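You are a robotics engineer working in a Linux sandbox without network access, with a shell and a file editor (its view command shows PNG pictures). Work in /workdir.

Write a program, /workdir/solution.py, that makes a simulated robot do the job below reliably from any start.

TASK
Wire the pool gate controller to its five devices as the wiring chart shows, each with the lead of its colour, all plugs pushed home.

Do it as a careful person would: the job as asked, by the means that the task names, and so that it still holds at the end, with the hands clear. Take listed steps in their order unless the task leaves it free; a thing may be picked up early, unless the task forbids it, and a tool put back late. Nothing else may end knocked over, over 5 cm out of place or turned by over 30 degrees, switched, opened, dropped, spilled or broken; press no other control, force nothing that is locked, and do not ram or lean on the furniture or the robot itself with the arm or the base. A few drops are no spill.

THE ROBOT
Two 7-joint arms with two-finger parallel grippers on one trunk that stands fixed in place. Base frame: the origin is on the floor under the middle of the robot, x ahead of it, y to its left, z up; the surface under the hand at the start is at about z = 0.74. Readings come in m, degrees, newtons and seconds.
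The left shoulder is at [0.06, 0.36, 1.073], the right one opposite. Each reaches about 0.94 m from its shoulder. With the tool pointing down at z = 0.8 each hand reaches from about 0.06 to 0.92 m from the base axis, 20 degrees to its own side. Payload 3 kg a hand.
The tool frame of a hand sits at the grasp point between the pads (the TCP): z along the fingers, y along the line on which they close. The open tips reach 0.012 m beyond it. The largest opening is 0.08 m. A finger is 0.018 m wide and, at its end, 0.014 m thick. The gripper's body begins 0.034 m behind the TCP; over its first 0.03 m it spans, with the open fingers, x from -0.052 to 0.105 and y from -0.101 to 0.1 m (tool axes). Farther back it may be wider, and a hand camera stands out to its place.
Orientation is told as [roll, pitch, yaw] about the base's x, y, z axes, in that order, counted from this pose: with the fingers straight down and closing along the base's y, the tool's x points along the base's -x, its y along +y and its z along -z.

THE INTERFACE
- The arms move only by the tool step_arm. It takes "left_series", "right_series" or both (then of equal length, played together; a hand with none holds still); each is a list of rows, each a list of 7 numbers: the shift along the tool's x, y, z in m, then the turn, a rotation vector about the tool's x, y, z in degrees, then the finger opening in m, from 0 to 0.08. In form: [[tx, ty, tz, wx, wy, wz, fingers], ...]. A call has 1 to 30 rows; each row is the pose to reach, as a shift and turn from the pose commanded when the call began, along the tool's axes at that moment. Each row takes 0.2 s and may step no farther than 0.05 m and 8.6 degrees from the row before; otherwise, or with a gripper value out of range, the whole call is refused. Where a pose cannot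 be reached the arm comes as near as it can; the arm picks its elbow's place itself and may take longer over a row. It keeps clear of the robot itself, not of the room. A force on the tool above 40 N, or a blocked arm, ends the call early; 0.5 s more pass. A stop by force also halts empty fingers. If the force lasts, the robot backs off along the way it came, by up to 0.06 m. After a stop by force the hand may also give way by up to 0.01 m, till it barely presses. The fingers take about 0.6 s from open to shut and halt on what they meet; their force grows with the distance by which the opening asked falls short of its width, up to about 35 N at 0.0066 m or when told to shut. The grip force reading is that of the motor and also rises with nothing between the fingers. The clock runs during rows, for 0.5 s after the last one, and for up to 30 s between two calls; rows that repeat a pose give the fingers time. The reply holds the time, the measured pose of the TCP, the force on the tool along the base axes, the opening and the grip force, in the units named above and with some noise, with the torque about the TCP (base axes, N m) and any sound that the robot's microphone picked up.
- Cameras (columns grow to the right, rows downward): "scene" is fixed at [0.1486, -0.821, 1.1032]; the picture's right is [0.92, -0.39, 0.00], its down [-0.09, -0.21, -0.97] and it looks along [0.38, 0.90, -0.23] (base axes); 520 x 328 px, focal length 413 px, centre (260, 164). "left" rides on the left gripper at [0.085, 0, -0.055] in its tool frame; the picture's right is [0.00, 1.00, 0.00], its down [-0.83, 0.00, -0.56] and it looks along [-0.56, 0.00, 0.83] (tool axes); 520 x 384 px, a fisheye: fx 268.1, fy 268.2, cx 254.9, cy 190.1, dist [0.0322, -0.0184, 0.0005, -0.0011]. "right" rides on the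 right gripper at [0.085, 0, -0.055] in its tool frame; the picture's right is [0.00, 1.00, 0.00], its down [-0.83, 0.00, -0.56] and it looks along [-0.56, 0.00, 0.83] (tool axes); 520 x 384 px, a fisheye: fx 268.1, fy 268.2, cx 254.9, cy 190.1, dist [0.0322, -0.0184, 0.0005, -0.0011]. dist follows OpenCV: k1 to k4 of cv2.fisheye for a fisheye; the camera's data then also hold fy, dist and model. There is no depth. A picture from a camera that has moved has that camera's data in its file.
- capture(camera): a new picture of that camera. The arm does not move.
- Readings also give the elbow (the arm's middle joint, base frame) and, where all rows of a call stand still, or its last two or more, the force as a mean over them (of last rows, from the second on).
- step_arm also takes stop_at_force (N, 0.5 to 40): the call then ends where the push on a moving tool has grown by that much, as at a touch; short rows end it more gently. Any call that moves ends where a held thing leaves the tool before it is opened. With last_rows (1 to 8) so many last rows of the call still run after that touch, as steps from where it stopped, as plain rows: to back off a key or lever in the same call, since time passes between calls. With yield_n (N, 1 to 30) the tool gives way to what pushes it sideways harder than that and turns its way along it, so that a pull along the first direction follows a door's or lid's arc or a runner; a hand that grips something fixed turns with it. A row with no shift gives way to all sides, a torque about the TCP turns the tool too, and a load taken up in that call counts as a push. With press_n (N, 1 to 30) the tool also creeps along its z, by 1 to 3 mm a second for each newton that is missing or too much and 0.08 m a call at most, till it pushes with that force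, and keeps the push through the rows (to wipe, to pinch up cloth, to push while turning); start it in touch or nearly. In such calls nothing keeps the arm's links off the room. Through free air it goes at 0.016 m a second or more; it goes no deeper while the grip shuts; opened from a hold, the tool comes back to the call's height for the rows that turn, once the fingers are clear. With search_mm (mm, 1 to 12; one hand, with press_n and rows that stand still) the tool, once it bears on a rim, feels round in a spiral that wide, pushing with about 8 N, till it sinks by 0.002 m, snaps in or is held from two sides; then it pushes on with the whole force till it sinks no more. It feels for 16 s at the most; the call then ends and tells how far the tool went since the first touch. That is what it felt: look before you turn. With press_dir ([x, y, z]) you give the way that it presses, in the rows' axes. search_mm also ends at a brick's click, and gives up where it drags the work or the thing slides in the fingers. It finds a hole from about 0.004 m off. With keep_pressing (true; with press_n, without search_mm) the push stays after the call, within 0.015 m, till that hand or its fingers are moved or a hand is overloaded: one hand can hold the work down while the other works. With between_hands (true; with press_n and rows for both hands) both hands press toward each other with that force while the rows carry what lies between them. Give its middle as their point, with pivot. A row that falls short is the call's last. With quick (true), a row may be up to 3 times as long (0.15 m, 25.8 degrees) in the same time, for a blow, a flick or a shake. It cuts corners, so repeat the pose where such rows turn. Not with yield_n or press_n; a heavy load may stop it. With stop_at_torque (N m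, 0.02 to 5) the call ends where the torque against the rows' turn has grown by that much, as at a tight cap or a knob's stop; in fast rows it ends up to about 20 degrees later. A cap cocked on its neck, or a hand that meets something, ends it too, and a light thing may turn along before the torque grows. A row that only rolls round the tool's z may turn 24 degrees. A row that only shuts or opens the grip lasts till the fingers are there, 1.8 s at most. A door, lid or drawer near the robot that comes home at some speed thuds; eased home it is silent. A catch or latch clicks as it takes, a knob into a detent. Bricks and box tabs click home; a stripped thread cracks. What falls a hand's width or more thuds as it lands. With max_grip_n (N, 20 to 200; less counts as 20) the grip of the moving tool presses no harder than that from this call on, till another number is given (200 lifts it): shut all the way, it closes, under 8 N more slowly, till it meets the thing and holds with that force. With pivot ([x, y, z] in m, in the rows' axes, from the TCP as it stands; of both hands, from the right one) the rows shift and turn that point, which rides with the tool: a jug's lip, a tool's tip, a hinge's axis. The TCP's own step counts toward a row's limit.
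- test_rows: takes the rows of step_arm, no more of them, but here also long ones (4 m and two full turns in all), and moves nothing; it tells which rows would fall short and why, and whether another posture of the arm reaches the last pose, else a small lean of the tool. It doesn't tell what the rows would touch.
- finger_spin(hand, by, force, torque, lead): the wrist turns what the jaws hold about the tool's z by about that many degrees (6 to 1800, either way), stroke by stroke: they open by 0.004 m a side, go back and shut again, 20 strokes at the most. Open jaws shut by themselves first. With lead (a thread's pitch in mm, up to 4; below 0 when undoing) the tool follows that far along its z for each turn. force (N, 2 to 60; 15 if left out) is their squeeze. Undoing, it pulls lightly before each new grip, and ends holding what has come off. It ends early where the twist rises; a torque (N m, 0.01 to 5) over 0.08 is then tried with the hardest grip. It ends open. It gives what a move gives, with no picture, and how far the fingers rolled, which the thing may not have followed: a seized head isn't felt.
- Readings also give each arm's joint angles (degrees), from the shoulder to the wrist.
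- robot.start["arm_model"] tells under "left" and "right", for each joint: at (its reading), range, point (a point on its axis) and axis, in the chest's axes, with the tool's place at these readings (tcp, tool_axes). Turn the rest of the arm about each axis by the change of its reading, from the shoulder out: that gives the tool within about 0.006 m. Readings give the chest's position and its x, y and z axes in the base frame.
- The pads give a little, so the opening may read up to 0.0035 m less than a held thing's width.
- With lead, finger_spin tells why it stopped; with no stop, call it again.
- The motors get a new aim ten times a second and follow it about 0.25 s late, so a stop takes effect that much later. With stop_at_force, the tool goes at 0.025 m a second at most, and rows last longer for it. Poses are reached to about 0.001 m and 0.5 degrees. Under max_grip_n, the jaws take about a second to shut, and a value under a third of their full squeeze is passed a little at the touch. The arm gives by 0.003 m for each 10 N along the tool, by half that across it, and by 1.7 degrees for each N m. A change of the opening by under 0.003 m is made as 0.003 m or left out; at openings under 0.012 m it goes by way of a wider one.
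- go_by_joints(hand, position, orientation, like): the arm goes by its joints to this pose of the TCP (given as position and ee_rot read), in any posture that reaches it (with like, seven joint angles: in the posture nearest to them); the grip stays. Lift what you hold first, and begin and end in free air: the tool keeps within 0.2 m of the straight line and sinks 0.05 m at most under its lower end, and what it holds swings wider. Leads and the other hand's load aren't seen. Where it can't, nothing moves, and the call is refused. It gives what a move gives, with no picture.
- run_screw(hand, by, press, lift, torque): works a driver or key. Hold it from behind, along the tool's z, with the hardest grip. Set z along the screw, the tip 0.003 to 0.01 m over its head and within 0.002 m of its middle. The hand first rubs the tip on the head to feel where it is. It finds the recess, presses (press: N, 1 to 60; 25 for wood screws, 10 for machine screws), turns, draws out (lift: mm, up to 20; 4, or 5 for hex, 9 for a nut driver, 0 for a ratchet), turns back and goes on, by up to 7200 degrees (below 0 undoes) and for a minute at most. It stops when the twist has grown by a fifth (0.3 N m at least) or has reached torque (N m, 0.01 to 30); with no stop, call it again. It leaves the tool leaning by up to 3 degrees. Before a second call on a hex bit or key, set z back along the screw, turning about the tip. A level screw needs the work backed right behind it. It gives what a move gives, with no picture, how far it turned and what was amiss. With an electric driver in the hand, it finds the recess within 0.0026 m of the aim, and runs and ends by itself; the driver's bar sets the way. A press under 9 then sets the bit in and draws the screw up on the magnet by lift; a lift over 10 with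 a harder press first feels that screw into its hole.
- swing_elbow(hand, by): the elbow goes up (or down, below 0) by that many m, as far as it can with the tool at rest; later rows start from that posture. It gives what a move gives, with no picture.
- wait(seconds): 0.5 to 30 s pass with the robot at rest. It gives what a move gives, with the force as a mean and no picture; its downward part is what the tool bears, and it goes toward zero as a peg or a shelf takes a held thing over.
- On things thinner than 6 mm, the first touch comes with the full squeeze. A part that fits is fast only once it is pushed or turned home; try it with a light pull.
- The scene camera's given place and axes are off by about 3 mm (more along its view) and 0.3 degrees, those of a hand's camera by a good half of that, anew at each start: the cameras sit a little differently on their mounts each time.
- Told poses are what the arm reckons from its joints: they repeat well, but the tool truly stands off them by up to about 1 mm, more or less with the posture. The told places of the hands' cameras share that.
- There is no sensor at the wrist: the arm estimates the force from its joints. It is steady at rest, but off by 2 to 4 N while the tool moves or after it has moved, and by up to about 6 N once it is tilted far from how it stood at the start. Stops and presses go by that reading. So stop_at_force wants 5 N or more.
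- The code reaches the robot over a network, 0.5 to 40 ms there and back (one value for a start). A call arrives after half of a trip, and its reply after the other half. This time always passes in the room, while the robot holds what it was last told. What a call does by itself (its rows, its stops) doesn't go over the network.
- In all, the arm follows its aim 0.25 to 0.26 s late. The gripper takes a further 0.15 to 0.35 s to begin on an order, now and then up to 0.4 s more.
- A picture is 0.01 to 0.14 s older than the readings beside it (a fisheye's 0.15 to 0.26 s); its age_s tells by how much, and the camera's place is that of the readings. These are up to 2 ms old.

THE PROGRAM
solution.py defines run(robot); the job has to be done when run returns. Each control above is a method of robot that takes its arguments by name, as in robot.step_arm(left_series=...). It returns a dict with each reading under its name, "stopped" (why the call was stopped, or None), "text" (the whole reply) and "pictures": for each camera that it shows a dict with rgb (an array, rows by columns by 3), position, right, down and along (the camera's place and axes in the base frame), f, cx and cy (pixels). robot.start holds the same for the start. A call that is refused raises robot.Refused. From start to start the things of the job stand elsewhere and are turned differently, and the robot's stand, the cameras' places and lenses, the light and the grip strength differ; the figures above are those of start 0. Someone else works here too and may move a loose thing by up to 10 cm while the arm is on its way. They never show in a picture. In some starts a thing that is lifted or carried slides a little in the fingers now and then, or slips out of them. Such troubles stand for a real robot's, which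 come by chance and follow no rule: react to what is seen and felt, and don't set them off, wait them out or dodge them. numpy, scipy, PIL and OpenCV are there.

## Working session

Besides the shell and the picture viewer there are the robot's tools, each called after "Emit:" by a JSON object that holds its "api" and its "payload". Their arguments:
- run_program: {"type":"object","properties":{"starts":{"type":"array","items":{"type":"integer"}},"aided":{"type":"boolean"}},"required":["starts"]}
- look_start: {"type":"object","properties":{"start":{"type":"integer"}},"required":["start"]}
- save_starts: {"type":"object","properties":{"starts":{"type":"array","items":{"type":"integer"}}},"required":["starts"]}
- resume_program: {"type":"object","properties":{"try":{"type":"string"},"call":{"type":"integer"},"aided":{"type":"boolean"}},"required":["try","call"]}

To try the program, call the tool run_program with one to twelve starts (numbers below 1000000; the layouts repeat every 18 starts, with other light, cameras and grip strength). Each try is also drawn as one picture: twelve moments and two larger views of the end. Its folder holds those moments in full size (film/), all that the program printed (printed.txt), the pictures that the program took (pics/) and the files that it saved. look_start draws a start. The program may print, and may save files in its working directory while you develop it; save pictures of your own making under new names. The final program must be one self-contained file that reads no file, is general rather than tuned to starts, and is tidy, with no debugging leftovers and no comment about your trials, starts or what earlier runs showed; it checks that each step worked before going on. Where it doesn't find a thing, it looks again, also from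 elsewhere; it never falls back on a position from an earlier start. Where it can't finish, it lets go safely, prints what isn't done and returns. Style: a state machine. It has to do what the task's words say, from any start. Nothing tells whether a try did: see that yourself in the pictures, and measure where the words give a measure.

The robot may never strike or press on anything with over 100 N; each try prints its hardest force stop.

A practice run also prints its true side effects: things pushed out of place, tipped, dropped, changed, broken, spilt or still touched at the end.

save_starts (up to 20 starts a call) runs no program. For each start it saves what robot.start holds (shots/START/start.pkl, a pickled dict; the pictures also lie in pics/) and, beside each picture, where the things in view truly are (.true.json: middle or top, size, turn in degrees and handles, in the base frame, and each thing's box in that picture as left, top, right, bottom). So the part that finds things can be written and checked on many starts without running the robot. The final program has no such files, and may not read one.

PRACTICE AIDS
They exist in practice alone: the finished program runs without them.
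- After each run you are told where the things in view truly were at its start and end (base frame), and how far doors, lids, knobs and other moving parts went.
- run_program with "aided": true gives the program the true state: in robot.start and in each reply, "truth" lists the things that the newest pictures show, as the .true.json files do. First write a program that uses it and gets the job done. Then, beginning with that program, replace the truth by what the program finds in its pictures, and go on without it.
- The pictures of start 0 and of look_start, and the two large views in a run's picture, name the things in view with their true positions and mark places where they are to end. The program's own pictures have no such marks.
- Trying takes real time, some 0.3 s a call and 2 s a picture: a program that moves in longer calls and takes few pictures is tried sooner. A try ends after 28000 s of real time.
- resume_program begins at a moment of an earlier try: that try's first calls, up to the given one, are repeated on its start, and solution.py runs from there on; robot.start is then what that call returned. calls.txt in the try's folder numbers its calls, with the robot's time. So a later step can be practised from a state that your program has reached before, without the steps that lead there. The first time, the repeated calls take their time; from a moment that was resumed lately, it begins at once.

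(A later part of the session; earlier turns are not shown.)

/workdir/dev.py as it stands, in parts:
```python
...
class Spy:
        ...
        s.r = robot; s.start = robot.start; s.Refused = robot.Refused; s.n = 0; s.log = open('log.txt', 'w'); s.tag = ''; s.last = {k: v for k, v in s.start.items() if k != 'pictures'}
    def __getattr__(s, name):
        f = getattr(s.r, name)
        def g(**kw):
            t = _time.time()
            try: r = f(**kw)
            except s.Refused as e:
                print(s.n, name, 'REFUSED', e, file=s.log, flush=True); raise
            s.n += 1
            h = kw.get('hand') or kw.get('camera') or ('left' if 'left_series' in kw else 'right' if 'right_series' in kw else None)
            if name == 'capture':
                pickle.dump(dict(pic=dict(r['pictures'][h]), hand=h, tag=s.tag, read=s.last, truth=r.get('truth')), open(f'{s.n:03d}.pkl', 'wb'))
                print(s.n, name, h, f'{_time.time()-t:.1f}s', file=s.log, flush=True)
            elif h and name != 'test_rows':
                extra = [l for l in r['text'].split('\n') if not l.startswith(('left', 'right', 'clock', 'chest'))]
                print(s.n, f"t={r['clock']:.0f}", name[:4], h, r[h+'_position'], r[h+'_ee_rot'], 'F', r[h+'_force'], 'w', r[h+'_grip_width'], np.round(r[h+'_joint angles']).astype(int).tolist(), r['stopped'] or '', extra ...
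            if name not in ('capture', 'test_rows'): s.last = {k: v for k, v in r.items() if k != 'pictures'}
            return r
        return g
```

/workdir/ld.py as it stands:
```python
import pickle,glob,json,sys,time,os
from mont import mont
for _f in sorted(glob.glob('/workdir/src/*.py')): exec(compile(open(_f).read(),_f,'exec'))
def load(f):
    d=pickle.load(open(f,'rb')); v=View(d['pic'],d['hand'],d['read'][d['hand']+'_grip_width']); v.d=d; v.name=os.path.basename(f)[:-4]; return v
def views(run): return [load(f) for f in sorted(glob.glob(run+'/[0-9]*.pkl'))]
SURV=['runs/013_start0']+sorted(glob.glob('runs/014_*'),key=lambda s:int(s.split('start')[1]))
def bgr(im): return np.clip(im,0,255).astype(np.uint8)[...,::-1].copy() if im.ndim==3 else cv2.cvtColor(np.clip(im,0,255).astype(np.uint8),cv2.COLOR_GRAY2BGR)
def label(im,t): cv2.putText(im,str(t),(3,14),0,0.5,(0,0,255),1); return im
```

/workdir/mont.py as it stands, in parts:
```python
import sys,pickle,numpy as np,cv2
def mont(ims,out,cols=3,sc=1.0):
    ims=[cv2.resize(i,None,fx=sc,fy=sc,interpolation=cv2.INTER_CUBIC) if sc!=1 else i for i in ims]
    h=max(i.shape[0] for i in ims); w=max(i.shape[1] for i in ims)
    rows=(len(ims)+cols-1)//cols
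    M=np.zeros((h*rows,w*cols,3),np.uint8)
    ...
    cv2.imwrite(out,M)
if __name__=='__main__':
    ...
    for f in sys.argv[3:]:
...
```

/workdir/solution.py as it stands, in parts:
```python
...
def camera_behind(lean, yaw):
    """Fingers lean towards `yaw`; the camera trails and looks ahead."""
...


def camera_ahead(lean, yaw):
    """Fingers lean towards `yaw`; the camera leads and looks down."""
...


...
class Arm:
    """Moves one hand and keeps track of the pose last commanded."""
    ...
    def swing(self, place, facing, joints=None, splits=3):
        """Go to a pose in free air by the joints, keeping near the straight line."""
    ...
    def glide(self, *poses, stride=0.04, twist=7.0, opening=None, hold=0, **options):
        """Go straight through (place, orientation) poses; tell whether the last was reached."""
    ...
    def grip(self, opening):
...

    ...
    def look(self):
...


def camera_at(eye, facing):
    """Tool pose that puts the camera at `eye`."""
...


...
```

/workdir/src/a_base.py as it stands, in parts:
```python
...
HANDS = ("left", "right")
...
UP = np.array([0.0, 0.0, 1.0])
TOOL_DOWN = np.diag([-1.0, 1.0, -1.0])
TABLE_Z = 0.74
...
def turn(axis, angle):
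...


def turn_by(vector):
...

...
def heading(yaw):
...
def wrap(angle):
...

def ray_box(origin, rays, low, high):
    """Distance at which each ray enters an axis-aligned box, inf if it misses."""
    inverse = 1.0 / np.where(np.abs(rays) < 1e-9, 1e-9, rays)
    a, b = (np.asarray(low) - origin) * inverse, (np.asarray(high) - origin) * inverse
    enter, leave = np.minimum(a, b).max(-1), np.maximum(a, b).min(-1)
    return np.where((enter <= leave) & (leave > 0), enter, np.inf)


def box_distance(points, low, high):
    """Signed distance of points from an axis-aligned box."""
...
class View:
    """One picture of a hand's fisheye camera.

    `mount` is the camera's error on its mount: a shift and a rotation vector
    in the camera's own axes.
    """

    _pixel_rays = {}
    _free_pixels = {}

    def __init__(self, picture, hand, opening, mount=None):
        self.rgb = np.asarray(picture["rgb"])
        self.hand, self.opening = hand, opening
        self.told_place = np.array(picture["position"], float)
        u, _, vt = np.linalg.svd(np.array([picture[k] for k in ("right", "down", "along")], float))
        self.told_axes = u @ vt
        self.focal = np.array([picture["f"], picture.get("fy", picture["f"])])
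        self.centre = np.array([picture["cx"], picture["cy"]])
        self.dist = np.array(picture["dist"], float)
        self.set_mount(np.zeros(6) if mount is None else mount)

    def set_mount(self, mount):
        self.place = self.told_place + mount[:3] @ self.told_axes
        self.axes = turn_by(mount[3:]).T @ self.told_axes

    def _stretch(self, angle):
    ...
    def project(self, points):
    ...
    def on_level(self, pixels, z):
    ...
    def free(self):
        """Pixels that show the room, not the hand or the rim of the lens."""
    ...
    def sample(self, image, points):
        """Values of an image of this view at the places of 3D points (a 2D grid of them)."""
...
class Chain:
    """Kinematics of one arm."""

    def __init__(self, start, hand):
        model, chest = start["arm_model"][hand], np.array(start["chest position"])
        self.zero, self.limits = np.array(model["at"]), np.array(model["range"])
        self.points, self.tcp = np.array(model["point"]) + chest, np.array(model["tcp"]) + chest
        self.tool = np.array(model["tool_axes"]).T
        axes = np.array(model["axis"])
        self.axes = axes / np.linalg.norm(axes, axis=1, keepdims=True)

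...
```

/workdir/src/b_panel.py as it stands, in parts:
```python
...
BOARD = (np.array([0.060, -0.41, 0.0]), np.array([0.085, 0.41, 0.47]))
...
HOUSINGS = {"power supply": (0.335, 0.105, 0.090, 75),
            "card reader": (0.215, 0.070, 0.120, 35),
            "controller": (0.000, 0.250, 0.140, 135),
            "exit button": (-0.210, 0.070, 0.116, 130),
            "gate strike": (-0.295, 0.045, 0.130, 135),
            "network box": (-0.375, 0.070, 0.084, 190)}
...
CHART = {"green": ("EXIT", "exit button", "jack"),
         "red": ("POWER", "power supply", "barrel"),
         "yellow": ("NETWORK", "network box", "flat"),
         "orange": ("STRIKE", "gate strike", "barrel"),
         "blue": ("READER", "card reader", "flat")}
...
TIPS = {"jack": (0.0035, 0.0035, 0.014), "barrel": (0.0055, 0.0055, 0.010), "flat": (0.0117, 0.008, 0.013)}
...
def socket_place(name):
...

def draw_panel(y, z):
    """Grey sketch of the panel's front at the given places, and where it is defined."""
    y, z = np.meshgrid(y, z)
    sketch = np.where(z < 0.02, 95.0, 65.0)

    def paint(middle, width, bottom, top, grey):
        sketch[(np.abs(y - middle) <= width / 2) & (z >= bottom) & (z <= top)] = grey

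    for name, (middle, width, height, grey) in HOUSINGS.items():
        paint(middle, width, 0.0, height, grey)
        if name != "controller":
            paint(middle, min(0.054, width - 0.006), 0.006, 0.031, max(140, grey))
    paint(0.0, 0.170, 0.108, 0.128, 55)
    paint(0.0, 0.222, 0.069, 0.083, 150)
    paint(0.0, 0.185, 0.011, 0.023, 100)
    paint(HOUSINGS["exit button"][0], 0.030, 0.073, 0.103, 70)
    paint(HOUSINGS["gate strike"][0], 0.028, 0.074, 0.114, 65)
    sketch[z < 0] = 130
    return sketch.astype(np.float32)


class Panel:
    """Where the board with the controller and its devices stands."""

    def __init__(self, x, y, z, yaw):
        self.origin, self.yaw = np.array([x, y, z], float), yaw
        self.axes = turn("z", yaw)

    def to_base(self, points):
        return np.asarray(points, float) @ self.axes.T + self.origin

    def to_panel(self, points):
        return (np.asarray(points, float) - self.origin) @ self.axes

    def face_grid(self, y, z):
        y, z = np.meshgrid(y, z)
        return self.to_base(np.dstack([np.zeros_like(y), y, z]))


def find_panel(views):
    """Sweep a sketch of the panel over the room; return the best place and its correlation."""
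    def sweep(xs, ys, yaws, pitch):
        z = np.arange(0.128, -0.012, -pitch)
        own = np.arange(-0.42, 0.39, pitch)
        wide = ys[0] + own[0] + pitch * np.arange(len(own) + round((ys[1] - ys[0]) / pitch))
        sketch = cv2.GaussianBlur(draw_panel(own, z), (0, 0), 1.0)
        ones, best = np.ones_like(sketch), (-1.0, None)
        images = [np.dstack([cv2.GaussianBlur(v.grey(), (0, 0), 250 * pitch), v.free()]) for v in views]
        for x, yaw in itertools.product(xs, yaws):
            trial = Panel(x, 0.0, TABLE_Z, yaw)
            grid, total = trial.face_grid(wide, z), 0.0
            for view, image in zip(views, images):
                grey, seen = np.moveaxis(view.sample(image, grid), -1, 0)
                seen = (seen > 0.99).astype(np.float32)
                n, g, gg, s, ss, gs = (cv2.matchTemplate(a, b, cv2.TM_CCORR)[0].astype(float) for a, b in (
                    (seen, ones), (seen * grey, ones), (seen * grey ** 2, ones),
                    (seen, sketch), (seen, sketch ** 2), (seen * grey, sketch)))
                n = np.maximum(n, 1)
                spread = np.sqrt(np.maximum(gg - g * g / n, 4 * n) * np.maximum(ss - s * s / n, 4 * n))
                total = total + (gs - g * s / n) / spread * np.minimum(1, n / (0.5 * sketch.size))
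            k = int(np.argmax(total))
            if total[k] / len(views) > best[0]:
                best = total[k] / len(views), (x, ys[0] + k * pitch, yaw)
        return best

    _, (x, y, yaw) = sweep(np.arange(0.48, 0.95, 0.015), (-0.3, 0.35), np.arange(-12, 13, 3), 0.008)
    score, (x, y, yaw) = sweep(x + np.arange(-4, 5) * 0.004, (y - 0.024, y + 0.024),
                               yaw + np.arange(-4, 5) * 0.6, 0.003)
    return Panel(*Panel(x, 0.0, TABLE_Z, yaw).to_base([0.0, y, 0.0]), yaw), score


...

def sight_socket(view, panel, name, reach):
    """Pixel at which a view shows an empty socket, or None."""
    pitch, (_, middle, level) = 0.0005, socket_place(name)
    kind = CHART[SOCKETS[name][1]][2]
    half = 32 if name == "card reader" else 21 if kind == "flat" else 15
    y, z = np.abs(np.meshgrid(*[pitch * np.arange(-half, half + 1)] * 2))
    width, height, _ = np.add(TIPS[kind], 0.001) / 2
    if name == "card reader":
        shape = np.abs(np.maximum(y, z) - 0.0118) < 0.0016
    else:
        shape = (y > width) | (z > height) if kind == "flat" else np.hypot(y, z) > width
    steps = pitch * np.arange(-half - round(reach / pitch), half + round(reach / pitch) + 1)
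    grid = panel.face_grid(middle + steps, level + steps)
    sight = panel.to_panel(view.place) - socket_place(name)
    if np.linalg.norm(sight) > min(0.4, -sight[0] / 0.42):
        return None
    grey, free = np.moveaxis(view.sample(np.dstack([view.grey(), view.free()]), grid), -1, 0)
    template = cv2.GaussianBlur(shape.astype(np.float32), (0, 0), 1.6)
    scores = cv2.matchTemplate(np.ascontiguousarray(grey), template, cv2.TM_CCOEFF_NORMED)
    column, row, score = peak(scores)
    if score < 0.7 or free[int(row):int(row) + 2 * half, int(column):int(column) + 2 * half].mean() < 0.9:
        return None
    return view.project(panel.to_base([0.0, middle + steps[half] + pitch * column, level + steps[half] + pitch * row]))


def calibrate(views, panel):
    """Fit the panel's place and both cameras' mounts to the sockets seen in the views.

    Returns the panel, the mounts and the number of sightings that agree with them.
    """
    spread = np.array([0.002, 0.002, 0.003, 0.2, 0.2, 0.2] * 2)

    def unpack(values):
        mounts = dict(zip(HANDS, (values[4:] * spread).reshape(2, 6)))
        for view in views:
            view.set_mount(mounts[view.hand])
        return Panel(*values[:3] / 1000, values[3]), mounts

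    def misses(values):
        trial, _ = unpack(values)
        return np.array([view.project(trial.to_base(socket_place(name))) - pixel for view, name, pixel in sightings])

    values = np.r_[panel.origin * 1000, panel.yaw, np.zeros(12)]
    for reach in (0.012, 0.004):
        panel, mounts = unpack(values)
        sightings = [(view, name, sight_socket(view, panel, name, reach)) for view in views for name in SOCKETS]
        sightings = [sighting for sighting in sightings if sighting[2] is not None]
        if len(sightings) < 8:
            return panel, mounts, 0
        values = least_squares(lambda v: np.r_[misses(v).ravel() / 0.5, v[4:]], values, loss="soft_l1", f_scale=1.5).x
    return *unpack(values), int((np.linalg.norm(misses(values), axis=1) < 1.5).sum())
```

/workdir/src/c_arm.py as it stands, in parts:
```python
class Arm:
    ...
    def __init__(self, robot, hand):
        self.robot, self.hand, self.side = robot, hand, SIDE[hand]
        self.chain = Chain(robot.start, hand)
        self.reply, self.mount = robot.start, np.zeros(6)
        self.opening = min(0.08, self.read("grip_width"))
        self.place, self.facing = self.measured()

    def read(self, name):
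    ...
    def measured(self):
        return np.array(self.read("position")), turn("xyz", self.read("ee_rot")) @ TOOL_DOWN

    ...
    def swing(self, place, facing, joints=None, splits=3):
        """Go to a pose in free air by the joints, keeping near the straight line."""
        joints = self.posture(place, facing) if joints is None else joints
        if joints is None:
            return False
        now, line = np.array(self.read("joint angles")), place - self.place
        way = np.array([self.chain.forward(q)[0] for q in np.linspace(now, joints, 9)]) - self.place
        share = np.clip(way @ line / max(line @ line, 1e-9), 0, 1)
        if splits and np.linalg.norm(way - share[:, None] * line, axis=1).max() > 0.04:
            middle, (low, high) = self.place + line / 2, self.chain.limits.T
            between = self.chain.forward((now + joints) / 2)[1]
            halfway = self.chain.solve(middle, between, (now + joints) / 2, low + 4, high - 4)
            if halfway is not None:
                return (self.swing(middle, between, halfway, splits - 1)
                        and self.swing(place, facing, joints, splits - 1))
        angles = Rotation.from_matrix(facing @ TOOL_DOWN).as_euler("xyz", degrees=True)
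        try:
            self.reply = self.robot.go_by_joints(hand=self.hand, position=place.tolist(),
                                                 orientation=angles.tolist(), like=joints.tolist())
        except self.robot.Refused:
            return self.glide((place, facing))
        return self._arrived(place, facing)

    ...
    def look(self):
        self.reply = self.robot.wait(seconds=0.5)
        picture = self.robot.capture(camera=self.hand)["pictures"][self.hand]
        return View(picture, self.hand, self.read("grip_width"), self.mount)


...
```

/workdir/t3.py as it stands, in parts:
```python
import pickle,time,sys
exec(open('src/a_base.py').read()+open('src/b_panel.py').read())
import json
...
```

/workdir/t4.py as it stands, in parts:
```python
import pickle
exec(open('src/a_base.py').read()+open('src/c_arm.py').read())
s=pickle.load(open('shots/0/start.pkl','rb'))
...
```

View /workdir/v/a.png

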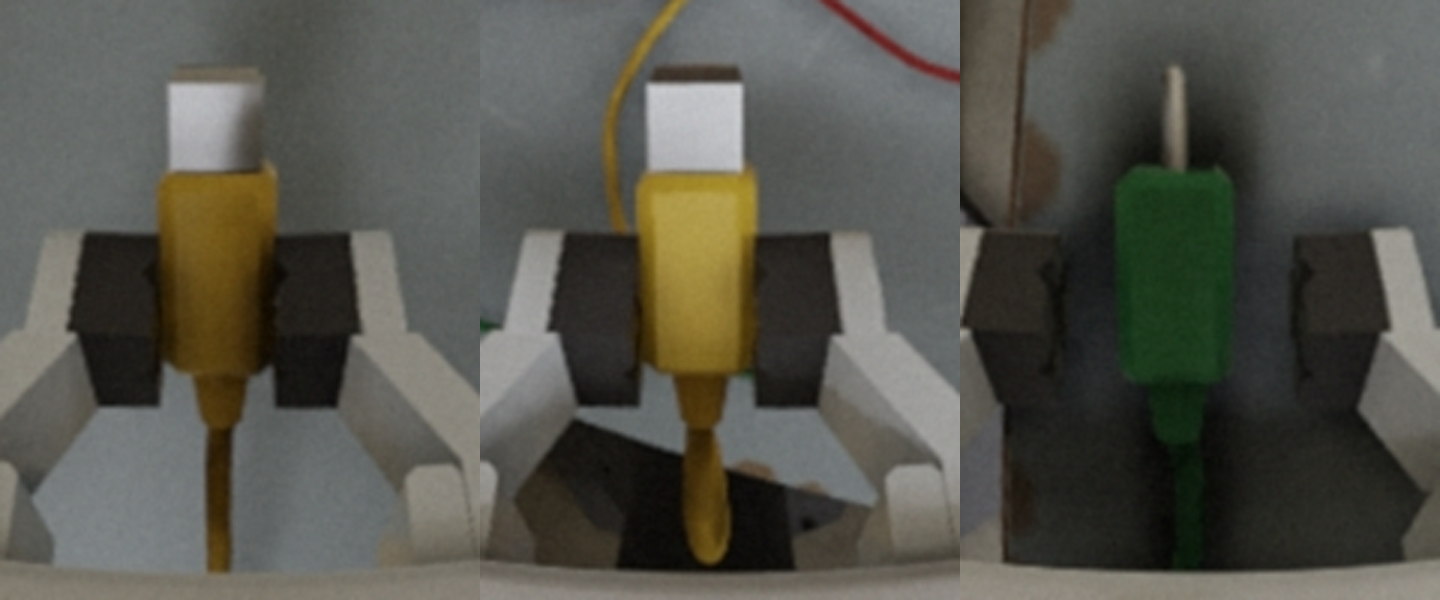

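```bash
cd /workdir; python - <<'E'
s=open('src/a_base.py').read()
s=s.replace('''def ray_box(origin''','''class Frame:
    """An upright frame, given by its place and turn in the base frame."""

    def __init__(self, x=0.0, y=0.0, z=0.0, yaw=0.0):
        self.origin, self.yaw, self.axes = np.array([x, y, z], float), yaw, turn("z", yaw)

    def to_base(self, points):
        return np.asarray(points, float) @ self.axes.T + self.origin

    def from_base(self, points):
        return (np.asarray(points, float) - self.origin) @ self.axes


def grid_of(x, y, z):
    """Points of a plane, in rows and columns; one of the three coordinates is a single number."""
    return np.stack(np.meshgrid(x, y, z, indexing="ij"), -1).squeeze()


def ray_box(origin''')
s=s.replace('''    `mount` is the camera's error on its mount: a shift and a rotation vector
    in the camera's own axes.
''','''    `mount` is the camera's error on its mount: a shift and a rotation vector
    in the camera's own axes.  Places are given in `frame`.
''')
s=s.replace("def __init__(self, picture, hand, opening, mount=None):","def __init__(self, picture, hand, opening, mount, frame):")
s=s.replace('''        self.set_mount(np.zeros(6) if mount is None else mount)

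    def set_mount(self, mount):
        self.place = self.told_place + mount[:3] @ self.told_axes
        self.axes = turn_by(mount[3:]).T @ self.told_axes
''','''        self.settle(mount, frame)

    def settle(self, mount, frame):
        self.place = frame.from_base(self.told_place + mount[:3] @ self.told_axes)
        self.axes = turn_by(mount[3:]).T @ self.told_axes @ frame.axes
''')
s=s.replace('''    def __init__(self, start, hand):
        model, chest = start["arm_model"][hand], np.array(start["chest position"])
        self.zero, self.limits = np.array(model["at"]), np.array(model["range"])
        self.points, self.tcp = np.array(model["point"]) + chest, np.array(model["tcp"]) + chest
        self.tool = np.array(model["tool_axes"]).T
        axes = np.array(model["axis"])
''','''    def __init__(self, start, hand, frame):
        model, chest = start["arm_model"][hand], np.array(start["chest position"])
        self.zero, self.limits = np.array(model["at"]), np.array(model["range"])
        self.points, self.tcp = frame.from_base(chest + model["point"]), frame.from_base(chest + model["tcp"])
        self.tool = (model["tool_axes"] @ frame.axes).T
        axes = model["axis"] @ frame.axes
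''')
open('src/a_base.py','w').write(s)

s=open('src/b_panel.py').read()
a=s.index('class Panel:'); b=s.index('def find_panel')
s=s[:a]+s[b:]
s=s.replace('''            trial = Panel(x, 0.0, TABLE_Z, yaw)
            grid, total = trial.face_grid(wide, z), 0.0
''','''            grid, total = Frame(x, 0.0, TABLE_Z, yaw).to_base(grid_of(0.0, wide, z).swapaxes(0, 1)), 0.0
''')
s=s.replace("return Panel(*Panel(x, 0.0, TABLE_Z, yaw)","return Frame(*Frame(x, 0.0, TABLE_Z, yaw)")
s=s.replace("def sight_socket(view, panel, name, reach):","def sight_socket(view, name, reach):")
s=s.replace('''    grid = panel.face_grid(middle + steps, level + steps)
    sight = panel.to_panel(view.place) - socket_place(name)
''','''    grid = grid_of(0.0, middle + steps, level + steps).swapaxes(0, 1)
    sight = view.place - socket_place(name)
''')
s=s.replace("view.project(panel.to_base([0.0, middle + steps[half] + pitch * column, level + steps[half] + pitch * row]))","view.project([0.0, middle + steps[half] + pitch * column, level + steps[half] + pitch * row])")
s=s.replace('''        mounts = dict(zip(HANDS, (values[4:] * spread).reshape(2, 6)))
        for view in views:
            view.set_mount(mounts[view.hand])
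        return Panel(*values[:3] / 1000, values[3]), mounts

    def misses(values):
        trial, _ = unpack(values)
        return np.array([view.project(trial.to_base(socket_place(name))) - pixel for view, name, pixel in sightings])
''','''        frame, mounts = Frame(*values[:3] / 1000, values[3]), dict(zip(HANDS, (values[4:] * spread).reshape(2, 6)))
        for view in views:
            view.settle(mounts[view.hand], frame)
        return frame, mounts

    def misses(values):
        unpack(values)
        return np.array([view.project(socket_place(name)) - pixel for view, name, pixel in sightings])
''')
s=s.replace("sight_socket(view, panel, name, reach)) for","sight_socket(view, name, reach)) for")
open('src/b_panel.py','w').write(s)

s=open('src/c_arm.py').read()
s=s.replace('''        self.chain = Chain(robot.start, hand)
        self.reply, self.mount = robot.start, np.zeros(6)
        self.opening = min(0.08, self.read("grip_width"))
        self.place, self.facing = self.measured()
''','''        self.reply, self.frame = robot.start, Frame()
        self.opening = min(0.08, self.read("grip_width"))
        self.place, self.facing = self.measured()
        self.settle(np.zeros(6), self.frame)

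    def settle(self, mount, frame):
        """Work in `frame` from now on, with this correction for the camera's mount."""
        self.place = frame.from_base(self.frame.to_base(self.place))
        self.facing = frame.axes.T @ self.frame.axes @ self.facing
        self.mount, self.frame, self.chain = mount, frame, Chain(self.robot.start, self.hand, frame)
''')
s=s.replace('''        return np.array(self.read("position")), turn("xyz", self.read("ee_rot")) @ TOOL_DOWN''','''        return (self.frame.from_base(self.read("position")),
                self.frame.axes.T @ turn("xyz", self.read("ee_rot")) @ TOOL_DOWN)''')
s=s.replace("Rotation.from_matrix(facing @ TOOL_DOWN)","Rotation.from_matrix(self.frame.axes @ facing @ TOOL_DOWN)").replace("position=place.tolist(),","position=self.frame.to_base(place).tolist(),")
s=s.replace('self.read("grip_width"), self.mount)','self.read("grip_width"), self.mount, self.frame)')
open('src/c_arm.py','w').write(s)
s=open('ld.py').read()
s=s.replace("_grip_width']); v.d=d","_grip_width'],*d.get('cal',(np.zeros(6),None))[:1],Frame(*d['cal'][1]) if 'cal' in d else Frame()); v.d=d")
open('ld.py','w').write(s)
E
cat > src/d_sight.py <<'E'


# ------------------------------------------------------------ seeing leads

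# Hue and usual saturation of each lead, with the table taken as neutral.
TINTS = {"red": (31.0, 1.2), "orange": (49.0, 0.95), "yellow": (76.0, 0.75),
         "green": (165.0, 0.55), "blue": (-117.0, 0.75)}
TABLE_EDGE = -0.27
BODY_HALF = np.array([0.013, 0.0075, 0.0075])
BOOT_END = -0.023
CABLE_RADIUS = 0.0022


def corners(low, high):
    return np.array(list(itertools.product(*zip(low, high))))


BODY_POINTS = np.vstack([corners(-half, half) for half in BODY_HALF - 0.002 * (1 - np.eye(3))])
BOOT_POINTS = np.vstack([corners([x, -r, -r], [x, r, r]) for x, r in ((-0.012, 0.0045), (BOOT_END - 0.004, 0.003))])


def tip_points(colour):
    width, height, length = TIPS[CHART[colour][2]]
    return corners([BODY_HALF[0], -width / 2, -height / 2], [BODY_HALF[0] + length, width / 2, height / 2])


class Picture:
    """A view with the leads' colours picked out."""

    def __init__(self, view):
        self.view, self.free = view, view.free()
        ground = view.on_level(None, 0.0)
        table = self.free & (ground[..., 0] < 0) & (ground[..., 0] > TABLE_EDGE) & (np.abs(ground[..., 1]) < 0.55)
        white = np.median(view.rgb[table if table.sum() > 3000 else self.free], axis=0)
        red, green, blue = np.moveaxis((view.rgb / np.maximum(white, 1)).astype(np.float32), -1, 0)
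        self.tint = np.dstack([red - green, (red + green) / 2 - blue])
        smooth = cv2.GaussianBlur(np.dstack([self.tint, (red + green + blue) / 3]), (0, 0), 0.6)
        hue = np.degrees(np.arctan2(smooth[..., 1], smooth[..., 0]))
        saturation = np.hypot(smooth[..., 0], smooth[..., 1]) / (smooth[..., 2] + 0.05)
        off = np.array([np.abs(wrap(hue - own)) for own, _ in TINTS.values()])
        self.cover = {colour: ((off.argmin(0) == k) & (off[k] < 25)) * np.clip(saturation / usual * 3 - 0.6, 0, 1)
                      for k, (colour, (_, usual)) in enumerate(TINTS.items())}

    def strength(self, colour):
        """How much of a colour each pixel holds; it mixes linearly at edges."""
        return self.tint @ heading(TINTS[colour][0])[:2].astype(np.float32)


def read_pixels(image, pixels):
    return ndimage.map_coordinates(image, np.moveaxis(pixels, -1, 0)[::-1], output=float, order=1)


class Plug:
    """A plug's place (the middle of its body) and axes (x towards the tip)."""

    def __init__(self, colour, place, axes):
        self.colour, self.place, self.axes = colour, np.array(place, float), axes
        self.yaw = np.degrees(np.arctan2(axes[1, 0], axes[0, 0]))

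    def points(self, own):
        return np.asarray(own) @ self.axes.T + self.place

    def changed(self, change):
        """The plug shifted (in mm) and turned, both in its own axes."""
        return Plug(self.colour, self.points(change[:3] / 1000), self.axes @ turn_by(change[3:]))


def outline_edges(picture, plug, reach):
    """Where a picture shows the edge of a plug's body near its expected outline.

    Returns points of the body, their outward normals and the pixels found
    for them, and the number of points that were looked for.
    """
    view = picture.view
    pixels = view.project(plug.points(BODY_POINTS))
    ring = cv2.convexHull(pixels.astype(np.float32), returnPoints=False)[:, 0]
    own, normals = [], []
    for a, b in zip(ring, np.roll(ring, -1)):
        edge = pixels[b] - pixels[a]
        count = int(np.linalg.norm(edge) / 1.5)
        own += [BODY_POINTS[a] + (BODY_POINTS[b] - BODY_POINTS[a]) * (k + 0.5) / count for k in range(count)]
        normals += [np.array([edge[1], -edge[0]]) / max(np.linalg.norm(edge), 1e-9)] * count
    own, normals = np.reshape(own, (-1, 3)), np.reshape(normals, (-1, 2))
    at = view.project(plug.points(own))
    wanted = read_pixels(picture.free, at) > 0.5
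    for part in (BOOT_POINTS, tip_points(plug.colour)):
        shape = cv2.convexHull(view.project(plug.points(part)).astype(np.float32))
        wanted &= np.array([cv2.pointPolygonTest(shape, tuple(p), True) < -1 for p in at], bool)
    own, normals, at = own[wanted], normals[wanted], at[wanted]

    span = max(reach * view.focal[0] / np.linalg.norm(plug.place - view.place), 1.5) + 2
    steps = np.arange(-span, span + 0.01, 0.5)
    lines = at[:, None] + steps[:, None] * normals[:, None]
    level, cover = read_pixels(picture.strength(plug.colour), lines), read_pixels(picture.cover[plug.colour], lines)
    each = np.arange(len(at))
    best = np.argmax((level[:, :-8] - level[:, 8:]) * (cover[:, :-8] > 0.5) * (cover[:, 8:] < 0.5)
                     + 0.5 * (level[:, 3:-5] - level[:, 5:-3]), axis=1)
    window = level[each[:, None], best[:, None] + np.arange(9)]
    fall = window[:, 0] - window[:, -1]
    inside = np.clip((window - window[:, -1:]) / np.maximum(fall, 1e-6)[:, None], 0, 1).sum(1)
    offset = steps[best] + 0.5 * (inside - 0.5)
    found = (cover[each, best] > 0.5) & (cover[each, best + 8] < 0.5) & (fall > 0.04)
    return own[found], normals[found], (at + offset[:, None] * normals)[found], len(at)


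def fit_plug(pictures, guess, spread, reaches=(0.005, 0.002, 0.001)):
    """Fit a plug's outline to pictures, keeping within about `spread` of the guess.

    Returns the plug and the share of its outline that the pictures bear out.
    """
    def misses(change):
        plug = guess.changed(change * spread)
        return np.concatenate([((picture.view.project(plug.points(own)) - found) * normals).sum(1)
                               for picture, (own, normals, found, _) in zip(pictures, edges)])

    change = np.zeros(6)
    for reach in reaches:
        edges = [outline_edges(picture, guess.changed(change * spread), reach) for picture in pictures]
        change = least_squares(lambda c: np.r_[misses(c) / 0.8, c], change, loss="soft_l1", f_scale=0.8, max_nfev=8).x
    return guess.changed(change * spread), (np.abs(misses(change)) < 1).sum() / max(sum(e[3] for e in edges), 20)


class Plan:
    """The leads as seen from above, put together from several pictures."""

    PITCH = 0.002
    X, Y = np.arange(-0.33, 0.06, PITCH), np.arange(-0.66, 0.66, PITCH)

    def __init__(self, pictures):
        self.pictures = pictures
        self.cables, self.bodies = self._layer(CABLE_RADIUS), self._layer(BODY_HALF[2])

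    def _layer(self, z):
        grid = grid_of(self.X, self.Y, z)
        open_table = np.min([box_distance(grid, *box) for box in fixed_boxes()], axis=0) > 0.001
        sums, total = dict.fromkeys(TINTS, 0.0), 1e-9
        for picture in self.pictures:
            view = picture.view
            sight = grid - view.place
            weight = (view.sample(picture.free, grid) > 0.99) * open_table / (sight ** 2).sum(-1) ** 3
            for box in fixed_boxes():
                behind = grid[..., 0] > box[0][0] - 0.01
                weight[behind] *= ray_box(view.place, sight[behind], *box) > 1
            total = total + weight
            for colour in TINTS:
                sums[colour] = sums[colour] + weight * view.sample(picture.cover[colour], grid)
        self.seen = total > 1
        return {colour: (sums[colour] / total).astype(np.float32) for colour in TINTS}

    def read(self, layer, points):
        cells = (np.asarray(points)[..., :2] - [self.X[0], self.Y[0]]) / self.PITCH
        return read_pixels(layer, cells[..., ::-1])

    def witnesses(self, place, count=2):
        """The nearest pictures that show a place."""
        showing = [picture for picture in self.pictures if read_pixels(
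            picture.free, picture.view.project(place + corners(-BODY_HALF, BODY_HALF))).mean() > 0.7]
        return sorted(showing, key=lambda picture: np.linalg.norm(picture.view.place - place))[:count]

    def find_plugs(self, colour):
        """Plugs of a colour that lie on the table, the surest first."""
        thick = cv2.GaussianBlur(self.bodies[colour], (0, 0), 0.005 / self.PITCH)
        found = []
        for _ in range(4):
            row, column = np.unravel_index(np.argmax(thick), thick.shape)
            if thick[row, column] < 0.55:
                break
            cv2.circle(thick, (int(column), int(row)), int(0.02 / self.PITCH), 0, -1)
            guess = self._lay_plug(colour, np.array([self.X[row], self.Y[column], BODY_HALF[2]]))
            pictures = self.witnesses(guess.place)
            if pictures:
                plug, plug.support = fit_plug(pictures, guess, np.array([4, 4, 1, 2, 2, 10]))
                if plug.support > 0.4 and all(np.linalg.norm(plug.place - o.place) > 0.012 for o in found):
                    found.append(plug)
        return sorted(found, key=lambda plug: -plug.support)

    def _lay_plug(self, colour, near):
        """The best way to lay a plug's shape over a thick patch of its colour."""
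        body = grid_of(np.linspace(-0.011, 0.011, 7), [-0.005, 0.0, 0.005], 0.0).reshape(-1, 3)
        boot = grid_of(np.linspace(-0.03, -0.016, 5), 0.0, 0.0)
        beside = grid_of(np.linspace(-0.011, 0.011, 7), [-0.013, 0.013], 0.0).reshape(-1, 3)
        ahead = grid_of([0.019, 0.023, 0.028], [-0.003, 0.003], 0.0).reshape(-1, 3)
        yaws = np.arange(-180, 180, 6)
        places = near + grid_of(np.arange(-4, 5) * 0.002, np.arange(-4, 5) * 0.002, 0.0).reshape(-1, 3)
        score = sum(weight * self.read(self.bodies[colour], places[:, None, None]
                                       + part @ turn("z", yaws[:, None]).swapaxes(1, 2)).mean(-1)
                    for weight, part in ((1.5, body), (0.6, boot), (-0.6, beside), (-0.6, ahead)))
        k, j = np.unravel_index(np.argmax(score), score.shape)
        return Plug(colour, places[k], turn("z", yaws[j]))

    def trace_cable(self, plug, length=0.3, step=0.006):
        """Points along a plug's cable, as far as it can be followed on the table."""
        layer = cv2.GaussianBlur(self.cables[plug.colour], (0, 0), 0.8)
        bends = np.arange(-30, 31, 10)
        ways = [(0.0, plug.yaw + 180, [plug.points([BOOT_END, 0, 0]) * [1, 1, 0] + CABLE_RADIUS * UP])]
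        for _ in range(int(length / step)):
            options = [(score - (bend / 40) ** 2, yaw + bend, way + [way[-1] + step * heading(yaw + bend)])
                       for score, yaw, way in ways for bend in bends]
            gains = self.read(layer, [way[-1] for _, _, way in options])
            ways = sorted(((s + g, yaw, way) for (s, yaw, way), g in zip(options, gains)), key=lambda w: -w[0])[:25]
        way = np.array(ways[0][2])
        lost = ndimage.maximum_filter1d(self.read(layer, way), 9, origin=-4) < 0.25
        return way[:max(np.argmax(lost), 1)] if lost.any() else way
E
python - <<'E'
s=open('/workdir/src/b_panel.py').read()
s=s.replace('''def draw_panel(y, z):''','''def fixed_boxes():
    """Low and high corners of the board, the housings and what stands out from them."""
    boxes = [BOARD] + [([0.0, y - width / 2, 0.0], [0.06, y + width / 2, height])
                       for y, width, height, _ in HOUSINGS.values()]
    for name, half, bottom, top, depth in (("exit button", 0.018, 0.07, 0.106, 0.014),
                                           ("gate strike", 0.014, 0.074, 0.114, 0.008)):
        boxes.append(([-depth, HOUSINGS[name][0] - half, bottom], [0.0, HOUSINGS[name][0] + half, top]))
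    return boxes


def draw_panel(y, z):''')
open('/workdir/src/b_panel.py','w').write(s)
E
cat >> ld.py <<'E'
COL=dict(green=(0,160,0),red=(0,0,255),yellow=(0,220,230),orange=(0,130,255),blue=(255,60,0))
def draw_plan(pl,plugs,sc=1.5,extra=()):
    im=np.full(pl.seen.shape+(3,),255.); im[~pl.seen]=200
    for c in TINTS: a=pl.cables[c][...,None]; im=im*(1-a)+a*np.array(COL[c])
    im=cv2.resize(im[::-1,::-1].astype(np.uint8),None,fx=sc,fy=sc,interpolation=cv2.INTER_CUBIC)
    px=lambda p:(np.c_[(pl.Y[-1]-p[:,1])/pl.PITCH+.5,(pl.X[-1]-p[:,0])/pl.PITCH+.5]*sc-.5).round().astype(np.int32)
    for p in plugs:
        cv2.polylines(im,[px(p.points(np.array([[.013,.0075,0],[.026,0,0],[.013,-.0075,0],[-.013,-.0075,0],[-.013,.0075,0]])))],True,(0,0,0),1)
        if hasattr(p,'cable'): cv2.polylines(im,[px(p.cable)],False,(0,0,0),1)
    for e in extra: cv2.polylines(im,[px(np.array(e))],False,(255,0,255),1)
    return im
def truth_plugs(V,P):
    T={}
    for v in V:
        for t in v.d.get('truth') or []:
            if 'plug' in t['name']:
                c=t['name'].split()[0]; u=heading(t['yaw']+90); L=TIPS[CHART[c][2]][2]
                T[c,tuple(t['centre'])]=(c,P.from_base(np.array(t['centre'])+(0.012-L)/2*u),wrap(t['yaw']+90),t['tilt'])
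    return list(T.values())
E
cat > t10.py <<'E'
from ld import *
PP=pickle.load(open('pp.pkl','rb')); ims=[]; E=[]
for r in SURV:
    V=views(r); P,M,n=calibrate(V[2:],Frame(*PP[r]))
    for v in V: v.settle(M[v.hand],P)
    t=time.time(); pl=Plan([Picture(v) for v in eval(sys.argv[1])]); t1=time.time()
    plugs=[p for c in TINTS for p in pl.find_plugs(c)]; t2=time.time()
    for p in plugs: p.cable=pl.trace_cable(p)
    t3=time.time(); bad=[]
    for c,q,yaw,tilt in truth_plugs(V,P):
        p=min([p for p in plugs if p.colour==c],key=lambda p:np.linalg.norm(p.place-q),default=None)
        if p is None: bad.append(c); continue
        e=np.r_[(p.place-q)@turn('z',yaw)*1000,wrap(p.yaw-yaw)]
        if np.abs(e).max()>5: bad.append((c,e.round()))
        else: E.append(e)
    print(r[-7:],len(plugs),min(p.support for p in plugs).round(2),bad,np.round([t1-t,t2-t1,t3-t2],1))
    ims.append(label(draw_plan(pl,plugs,1.1),r))
print(np.mean(E,0).round(2),np.std(E,0).round(2))
mont(ims,'v/a.png',2)
E
python t10.py 'V[2:]'; python t10.py 'V[:2]'
```

```text
_start0 14 0.46 [('blue', array([-0.,  3., -7.,  2.]))] [1.2 0.4 0.5]
_start1 14 0.43 [] [1.1 0.4 0.5]
_start2 15 0.45 [] [1.1 0.4 0.5]
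_start3 16 0.41 [] [1.1 0.5 0.6]
_start4 16 0.42 [] [1.2 0.4 0.6]
_start5 17 0.41 [] [1.3 0.5 0.6]
_start6 15 0.4 [('blue', array([ -1.,   1.,  -0., -41.]))] [1.2 0.5 0.5]
_start7 17 0.43 [] [1.2 0.5 0.6]
_start9 12 0.42 [] [1.2 0.5 0.4]
start10 16 0.43 [] [1.2 0.5 0.6]
start11 15 0.43 [] [1.1 0.4 0.5]
start12 13 0.44 [] [1.1 0.4 0.5]
start26 15 0.41 [] [1.1 0.4 0.6]
[-0.75  0.08 -0.3  -0.02] [0.86 1.   1.39 0.76]
_start0 12 0.46 [('blue', array([ 0.,  1., -1., -7.])), ('yellow', array([ 4., -2., -1.,  5.]))] [0.4 0.3 0.4]
_start1 17 0.5 [] [0.4 0.4 0.6]
_start2 16 0.43 [('blue', array([ 0., -1., -1., -6.]))] [0.4 0.4 0.6]
_start3 14 0.5 [('red', array([ -4.,   0.,   0., 175.])), ('yellow', array([  1.,   2.,  -2., -11.]))] [0.4 0.4 0.5]
_start4 16 0.42 [] [0.4 0.4 0.6]
_start5 15 0.48 [] [0.4 0.4 0.5]
_start6 11 0.48 [('blue', array([  2.,  -1.,   0., -44.])), ('red', array([-543.,   70.,   -1.,   17.]))] [0.4 0.4 0.4]
_start7 11 0.5 [('blue', array([-0.,  1., -0., -6.])), ('red', array([-0.,  1., -0.,  6.])), ('yellow', array([-575.,    3.,   -0.,  178.]))] [0.4 0.4 0.4]
_start9 15 0.48 [('orange', array([-1., -0.,  1., -5.]))] [0.4 0.4 0.5]
start10 14 0.5 [] [0.4 0.4 0.5]
start11 15 0.45 [('blue', array([ 1., -3., -2., -6.])), ('orange', array([ 4.,  3., -3.,  9.]))] [0.4 0.5 0.5]
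start12 15 0.42 [] [0.4 0.4 0.6]
start26 16 0.45 [] [0.4 0.4 0.6]
[-0.3  -0.08 -0.48 -0.52] [1.61 1.29 1.13 1.9 ]
```

View /workdir/v/a.png

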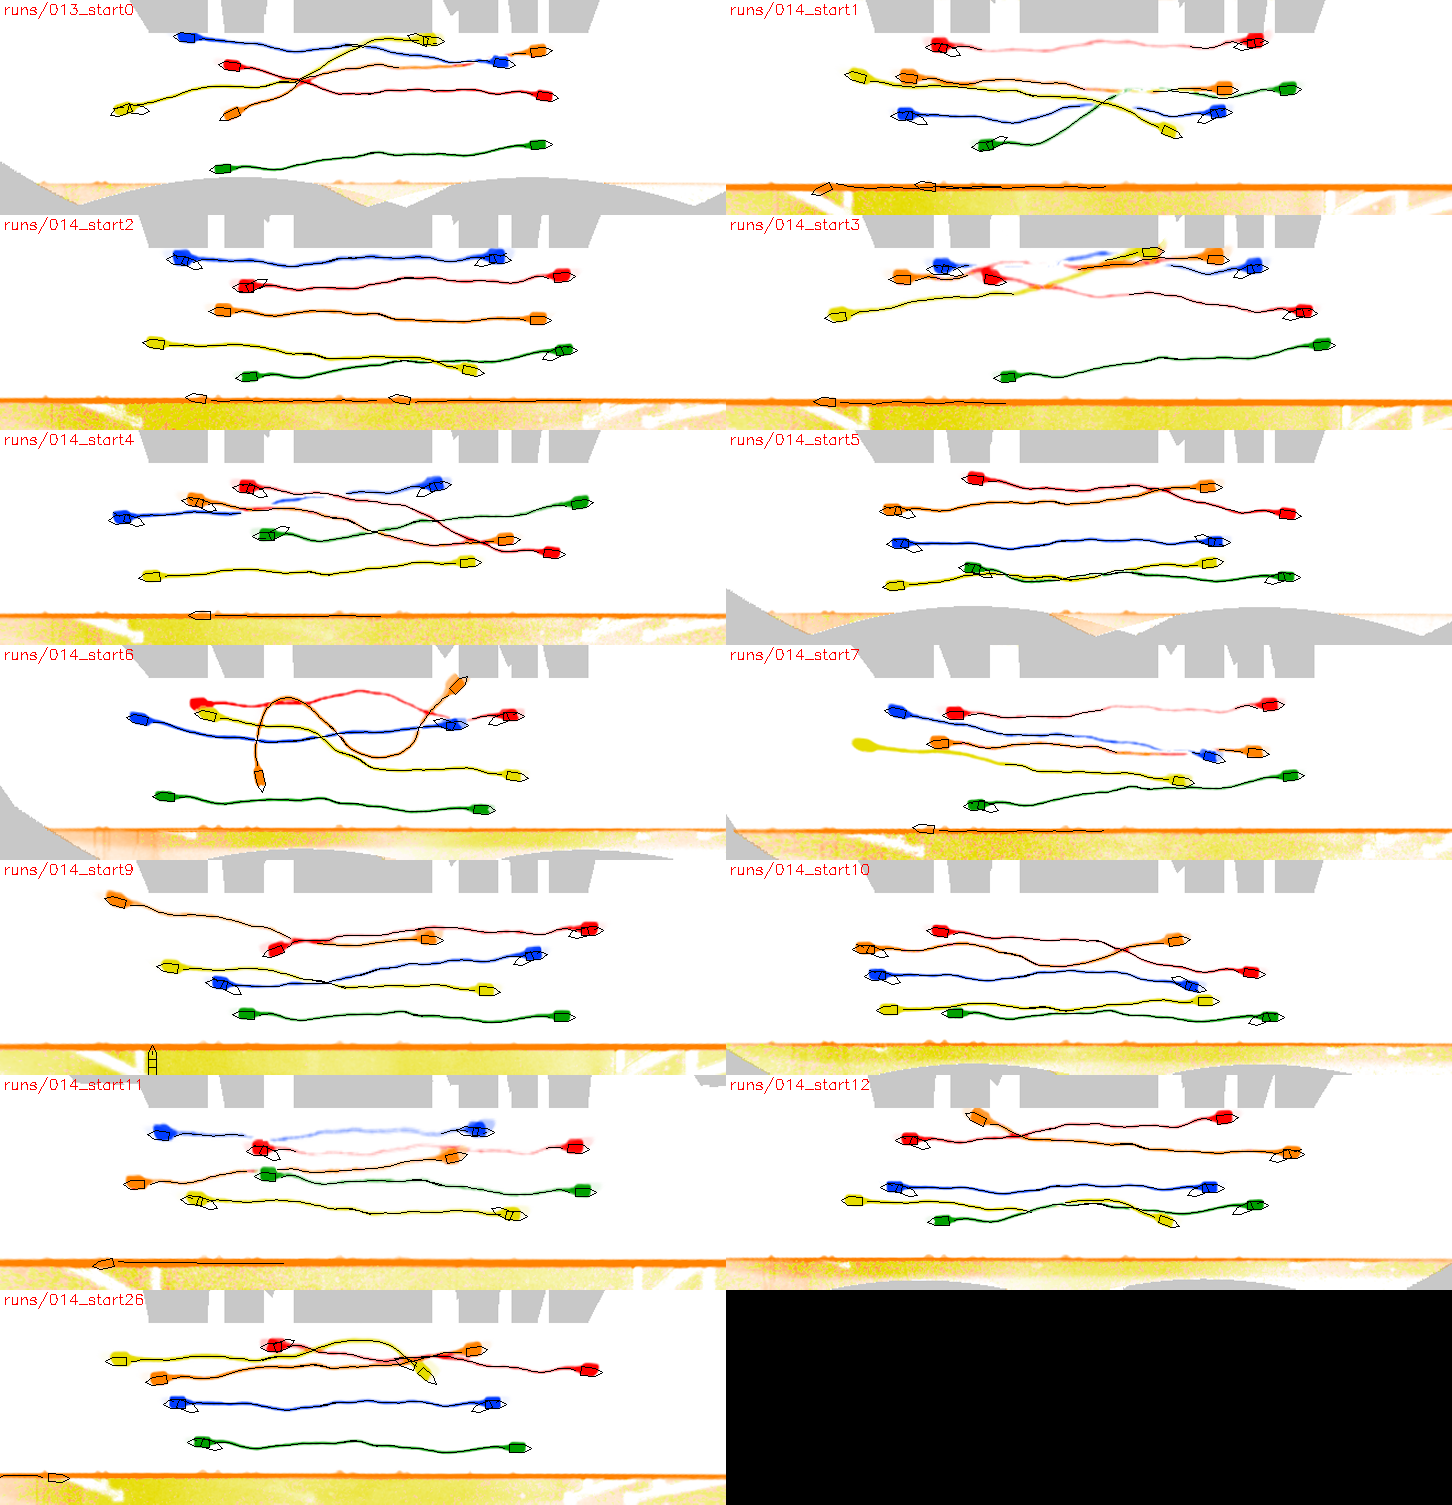

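```bash
cd /workdir; python - <<'E'
s=open('src/d_sight.py').read()
s=s.replace("X, Y = np.arange(-0.33, 0.06, PITCH)","X, Y = np.arange(TABLE_EDGE, 0.06, PITCH)")
a=s.index("        thick = cv2.GaussianBlur(self.bodies"); b=s.index("    def _lay_plug")
s=s[:a]+'''        left, grid, found = self.bodies[colour].copy(), grid_of(self.X, self.Y, BODY_HALF[2]), []
        for _ in range(4):
            thick = cv2.GaussianBlur(left, (0, 0), 0.005 / self.PITCH)
            if thick.max() < 0.55:
                break
            plug = self._lay_plug(colour, grid[np.unravel_index(np.argmax(thick), thick.shape)])
            pictures = self.witnesses(plug.place)
            if pictures:
                plug, plug.support = fit_plug(pictures, plug, np.array([4, 4, 0.3, 0.5, 0.5, 8]))
                if plug.support > 0.4:
                    found.append(plug)
            left[box_distance((grid - plug.place) @ plug.axes, [BOOT_END, 0, 0], BODY_HALF * [1, 0, 0]) < 0.015] = 0
        return sorted(found, key=lambda plug: -plug.support)

'''+s[b:]
s=s.replace("                plug, plug.support = fit_plug(pictures, plug, np.array([4, 4, 0.3, 0.5, 0.5, 8]))\n                if plug.support > 0.4:\n                    found.append(plug)","                plug, support = fit_plug(pictures, plug, np.array([4, 4, 0.3, 0.5, 0.5, 8]))\n                if support > 0.4:\n                    found.append((support, plug))")
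s=s.replace("return sorted(found, key=lambda plug: -plug.support)","return [plug for _, plug in sorted(found, key=lambda pair: -pair[0])]")
open('src/d_sight.py','w').write(s)
s=open('src/b_panel.py').read()
s=s.replace("def calibrate(views, panel):","def calibrate(views, panel, level_spread):")
s=s.replace('''    values = np.r_[panel.origin * 1000, panel.yaw, np.zeros(12)]
''','''    values = first = np.r_[panel.origin * 1000, panel.yaw, np.zeros(12)]
''')
s=s.replace('''        values = least_squares(lambda v: np.r_[misses(v).ravel() / 0.5, v[4:]], values, loss="soft_l1", f_scale=1.5).x''','''        values = least_squares(lambda v: np.r_[misses(v).ravel() / 0.5, v[4:], (v - first)[2] / 1000 / level_spread],
                               values, loss="soft_l1", f_scale=1.5).x''')
open('src/b_panel.py','w').write(s)
s=open('dev.py').read()
s=s.replace("tag=s.tag,","tag=s.tag, **s.cal(h),").replace("    def __getattr__","""    def cal(s, h):
        a = s.__dict__.get('arms', {}).get(h)
        return dict(cal=(a.mount, (*a.frame.origin, a.frame.yaw))) if a else {}
    def __getattr__""")
open('dev.py','w').write(s)
E
sed -i 's/Frame(\*PP\[r\]))/Frame(*PP[r]),0.0003)/; s/min(p.support for p in plugs).round(2),//' t10.py; python t10.py 'V[2:]'
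cat > e0.py <<'E'
def outlook(y): return camera_at(np.array([-0.2,y,0.27]),camera_behind(-10,0))
class X:
    def __init__(s,robot):
        s.r=robot=Spy(robot); s.A=A={h:Arm(robot,h) for h in HANDS}; robot.arms=A
        for h,a in A.items(): a.glide((np.array([0.42,0.26*a.side,1.07]),camera_behind(8,0)))
        P,sc=find_panel([a.look() for a in A.values()])
        V=[]
        for h,a in A.items():
            a.settle(a.mount,P); a.swing(*outlook(0.35*a.side))
        for h,a in A.items():
            for d,y,z,f in [(0.19,0.05,0.22,camera_behind(0,0)),(0.14,0.17,0.25,camera_ahead(34,70*a.side)),(0.19,0.30,0.22,camera_behind(0,0))]:
                a.swing(*camera_at(np.array([-d,y*a.side,z]),f)); V.append(a.look())
            a.swing(*outlook(0.35*a.side))
        P,M,n=calibrate(V,P,0.0003); print(P.origin.round(4),round(P.yaw,2),n)
        for h,a in A.items(): a.settle(M[h],P)
        s.k=0
    def survey(s,h):
        a=s.A[h]; a.opening=0.08
        a.swing(*outlook(0)); V=[a.look()]; a.swing(*outlook(0.35*a.side)); V+=[b.look() for b in s.A.values()]
        s.plan=Plan([Picture(v) for v in V]); s.plugs=[p for c in TINTS for p in s.plan.find_plugs(c)]
        for p in s.plugs: p.cable=s.plan.trace_cable(p)
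        cv2.imwrite(f'plan{s.k:02d}.png',draw_plan(s.plan,s.plugs,1.1)); s.k+=1
    def plug(s,c,side): return max([p for p in s.plugs if p.colour==c],key=lambda p:p.place[1]*side)
E
sed -n '/^COL=/,/^def truth_plugs/p' ld.py | head -n -1 >> dev.py
cat > e2.py <<'E'
def run(robot):
    x=X(robot); x.survey('left')
    for h,a in x.A.items():
        s=a.side; f=camera_ahead(35,0)
        for d in (0.11,0.2):
            a.swing(np.array([-0.1,0.152*s,0.16]),f); a.grip(0)
            a.glide((np.array([-0.002,0.152*s,0.05]),f),(np.array([-0.002,0.152*s,0.022]),f))
            if d<0.15:
                a.glide((np.array([-0.002,0.152*s,0.008]),f),stop_at_force=6,stride=0.004); print('touch',a.place,a.reply['stopped'],a.read('force'))
            a.glide((np.array([-0.002,0.152*s,0.0162]),f))
            a.glide((np.array([-d,0.152*s,0.0162]),f),stride=0.02)
            a.glide((np.array([-d+0.01,0.152*s,0.03]),f),(np.array([-d,0.152*s,0.16]),f),opening=0.0); a.grip(0.08)
            x.survey(h)
E
cat > mk.sh <<'E'
cat src/[a-d]_*.py dev.py "$@" > solution.py
E
sh mk.sh e0.py e2.py
```

```text
_start0 10 [] [1.1 0.3 0.3]
_start1 10 [] [1.1 0.3 0.3]
_start2 10 [] [1.  0.3 0.3]
_start3 11 [] [1.  0.3 0.4]
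_start4 10 [] [1.1 0.3 0.4]
_start5 10 [] [1.1 0.3 0.4]
_start6 10 [('blue', array([ -1.,   1.,   0., -41.]))] [1.  0.3 0.4]
_start7 10 [] [1.  0.3 0.3]
_start9 10 [] [1.  0.3 0.4]
start10 10 [] [1.  0.3 0.3]
start11 10 [] [1.  0.3 0.3]
start12 10 [] [1.  0.3 0.3]
start26 10 [] [1.  0.3 0.3]
[-0.85  0.09  0.15 -0.02] [0.86 0.85 0.62 0.9 ]
```

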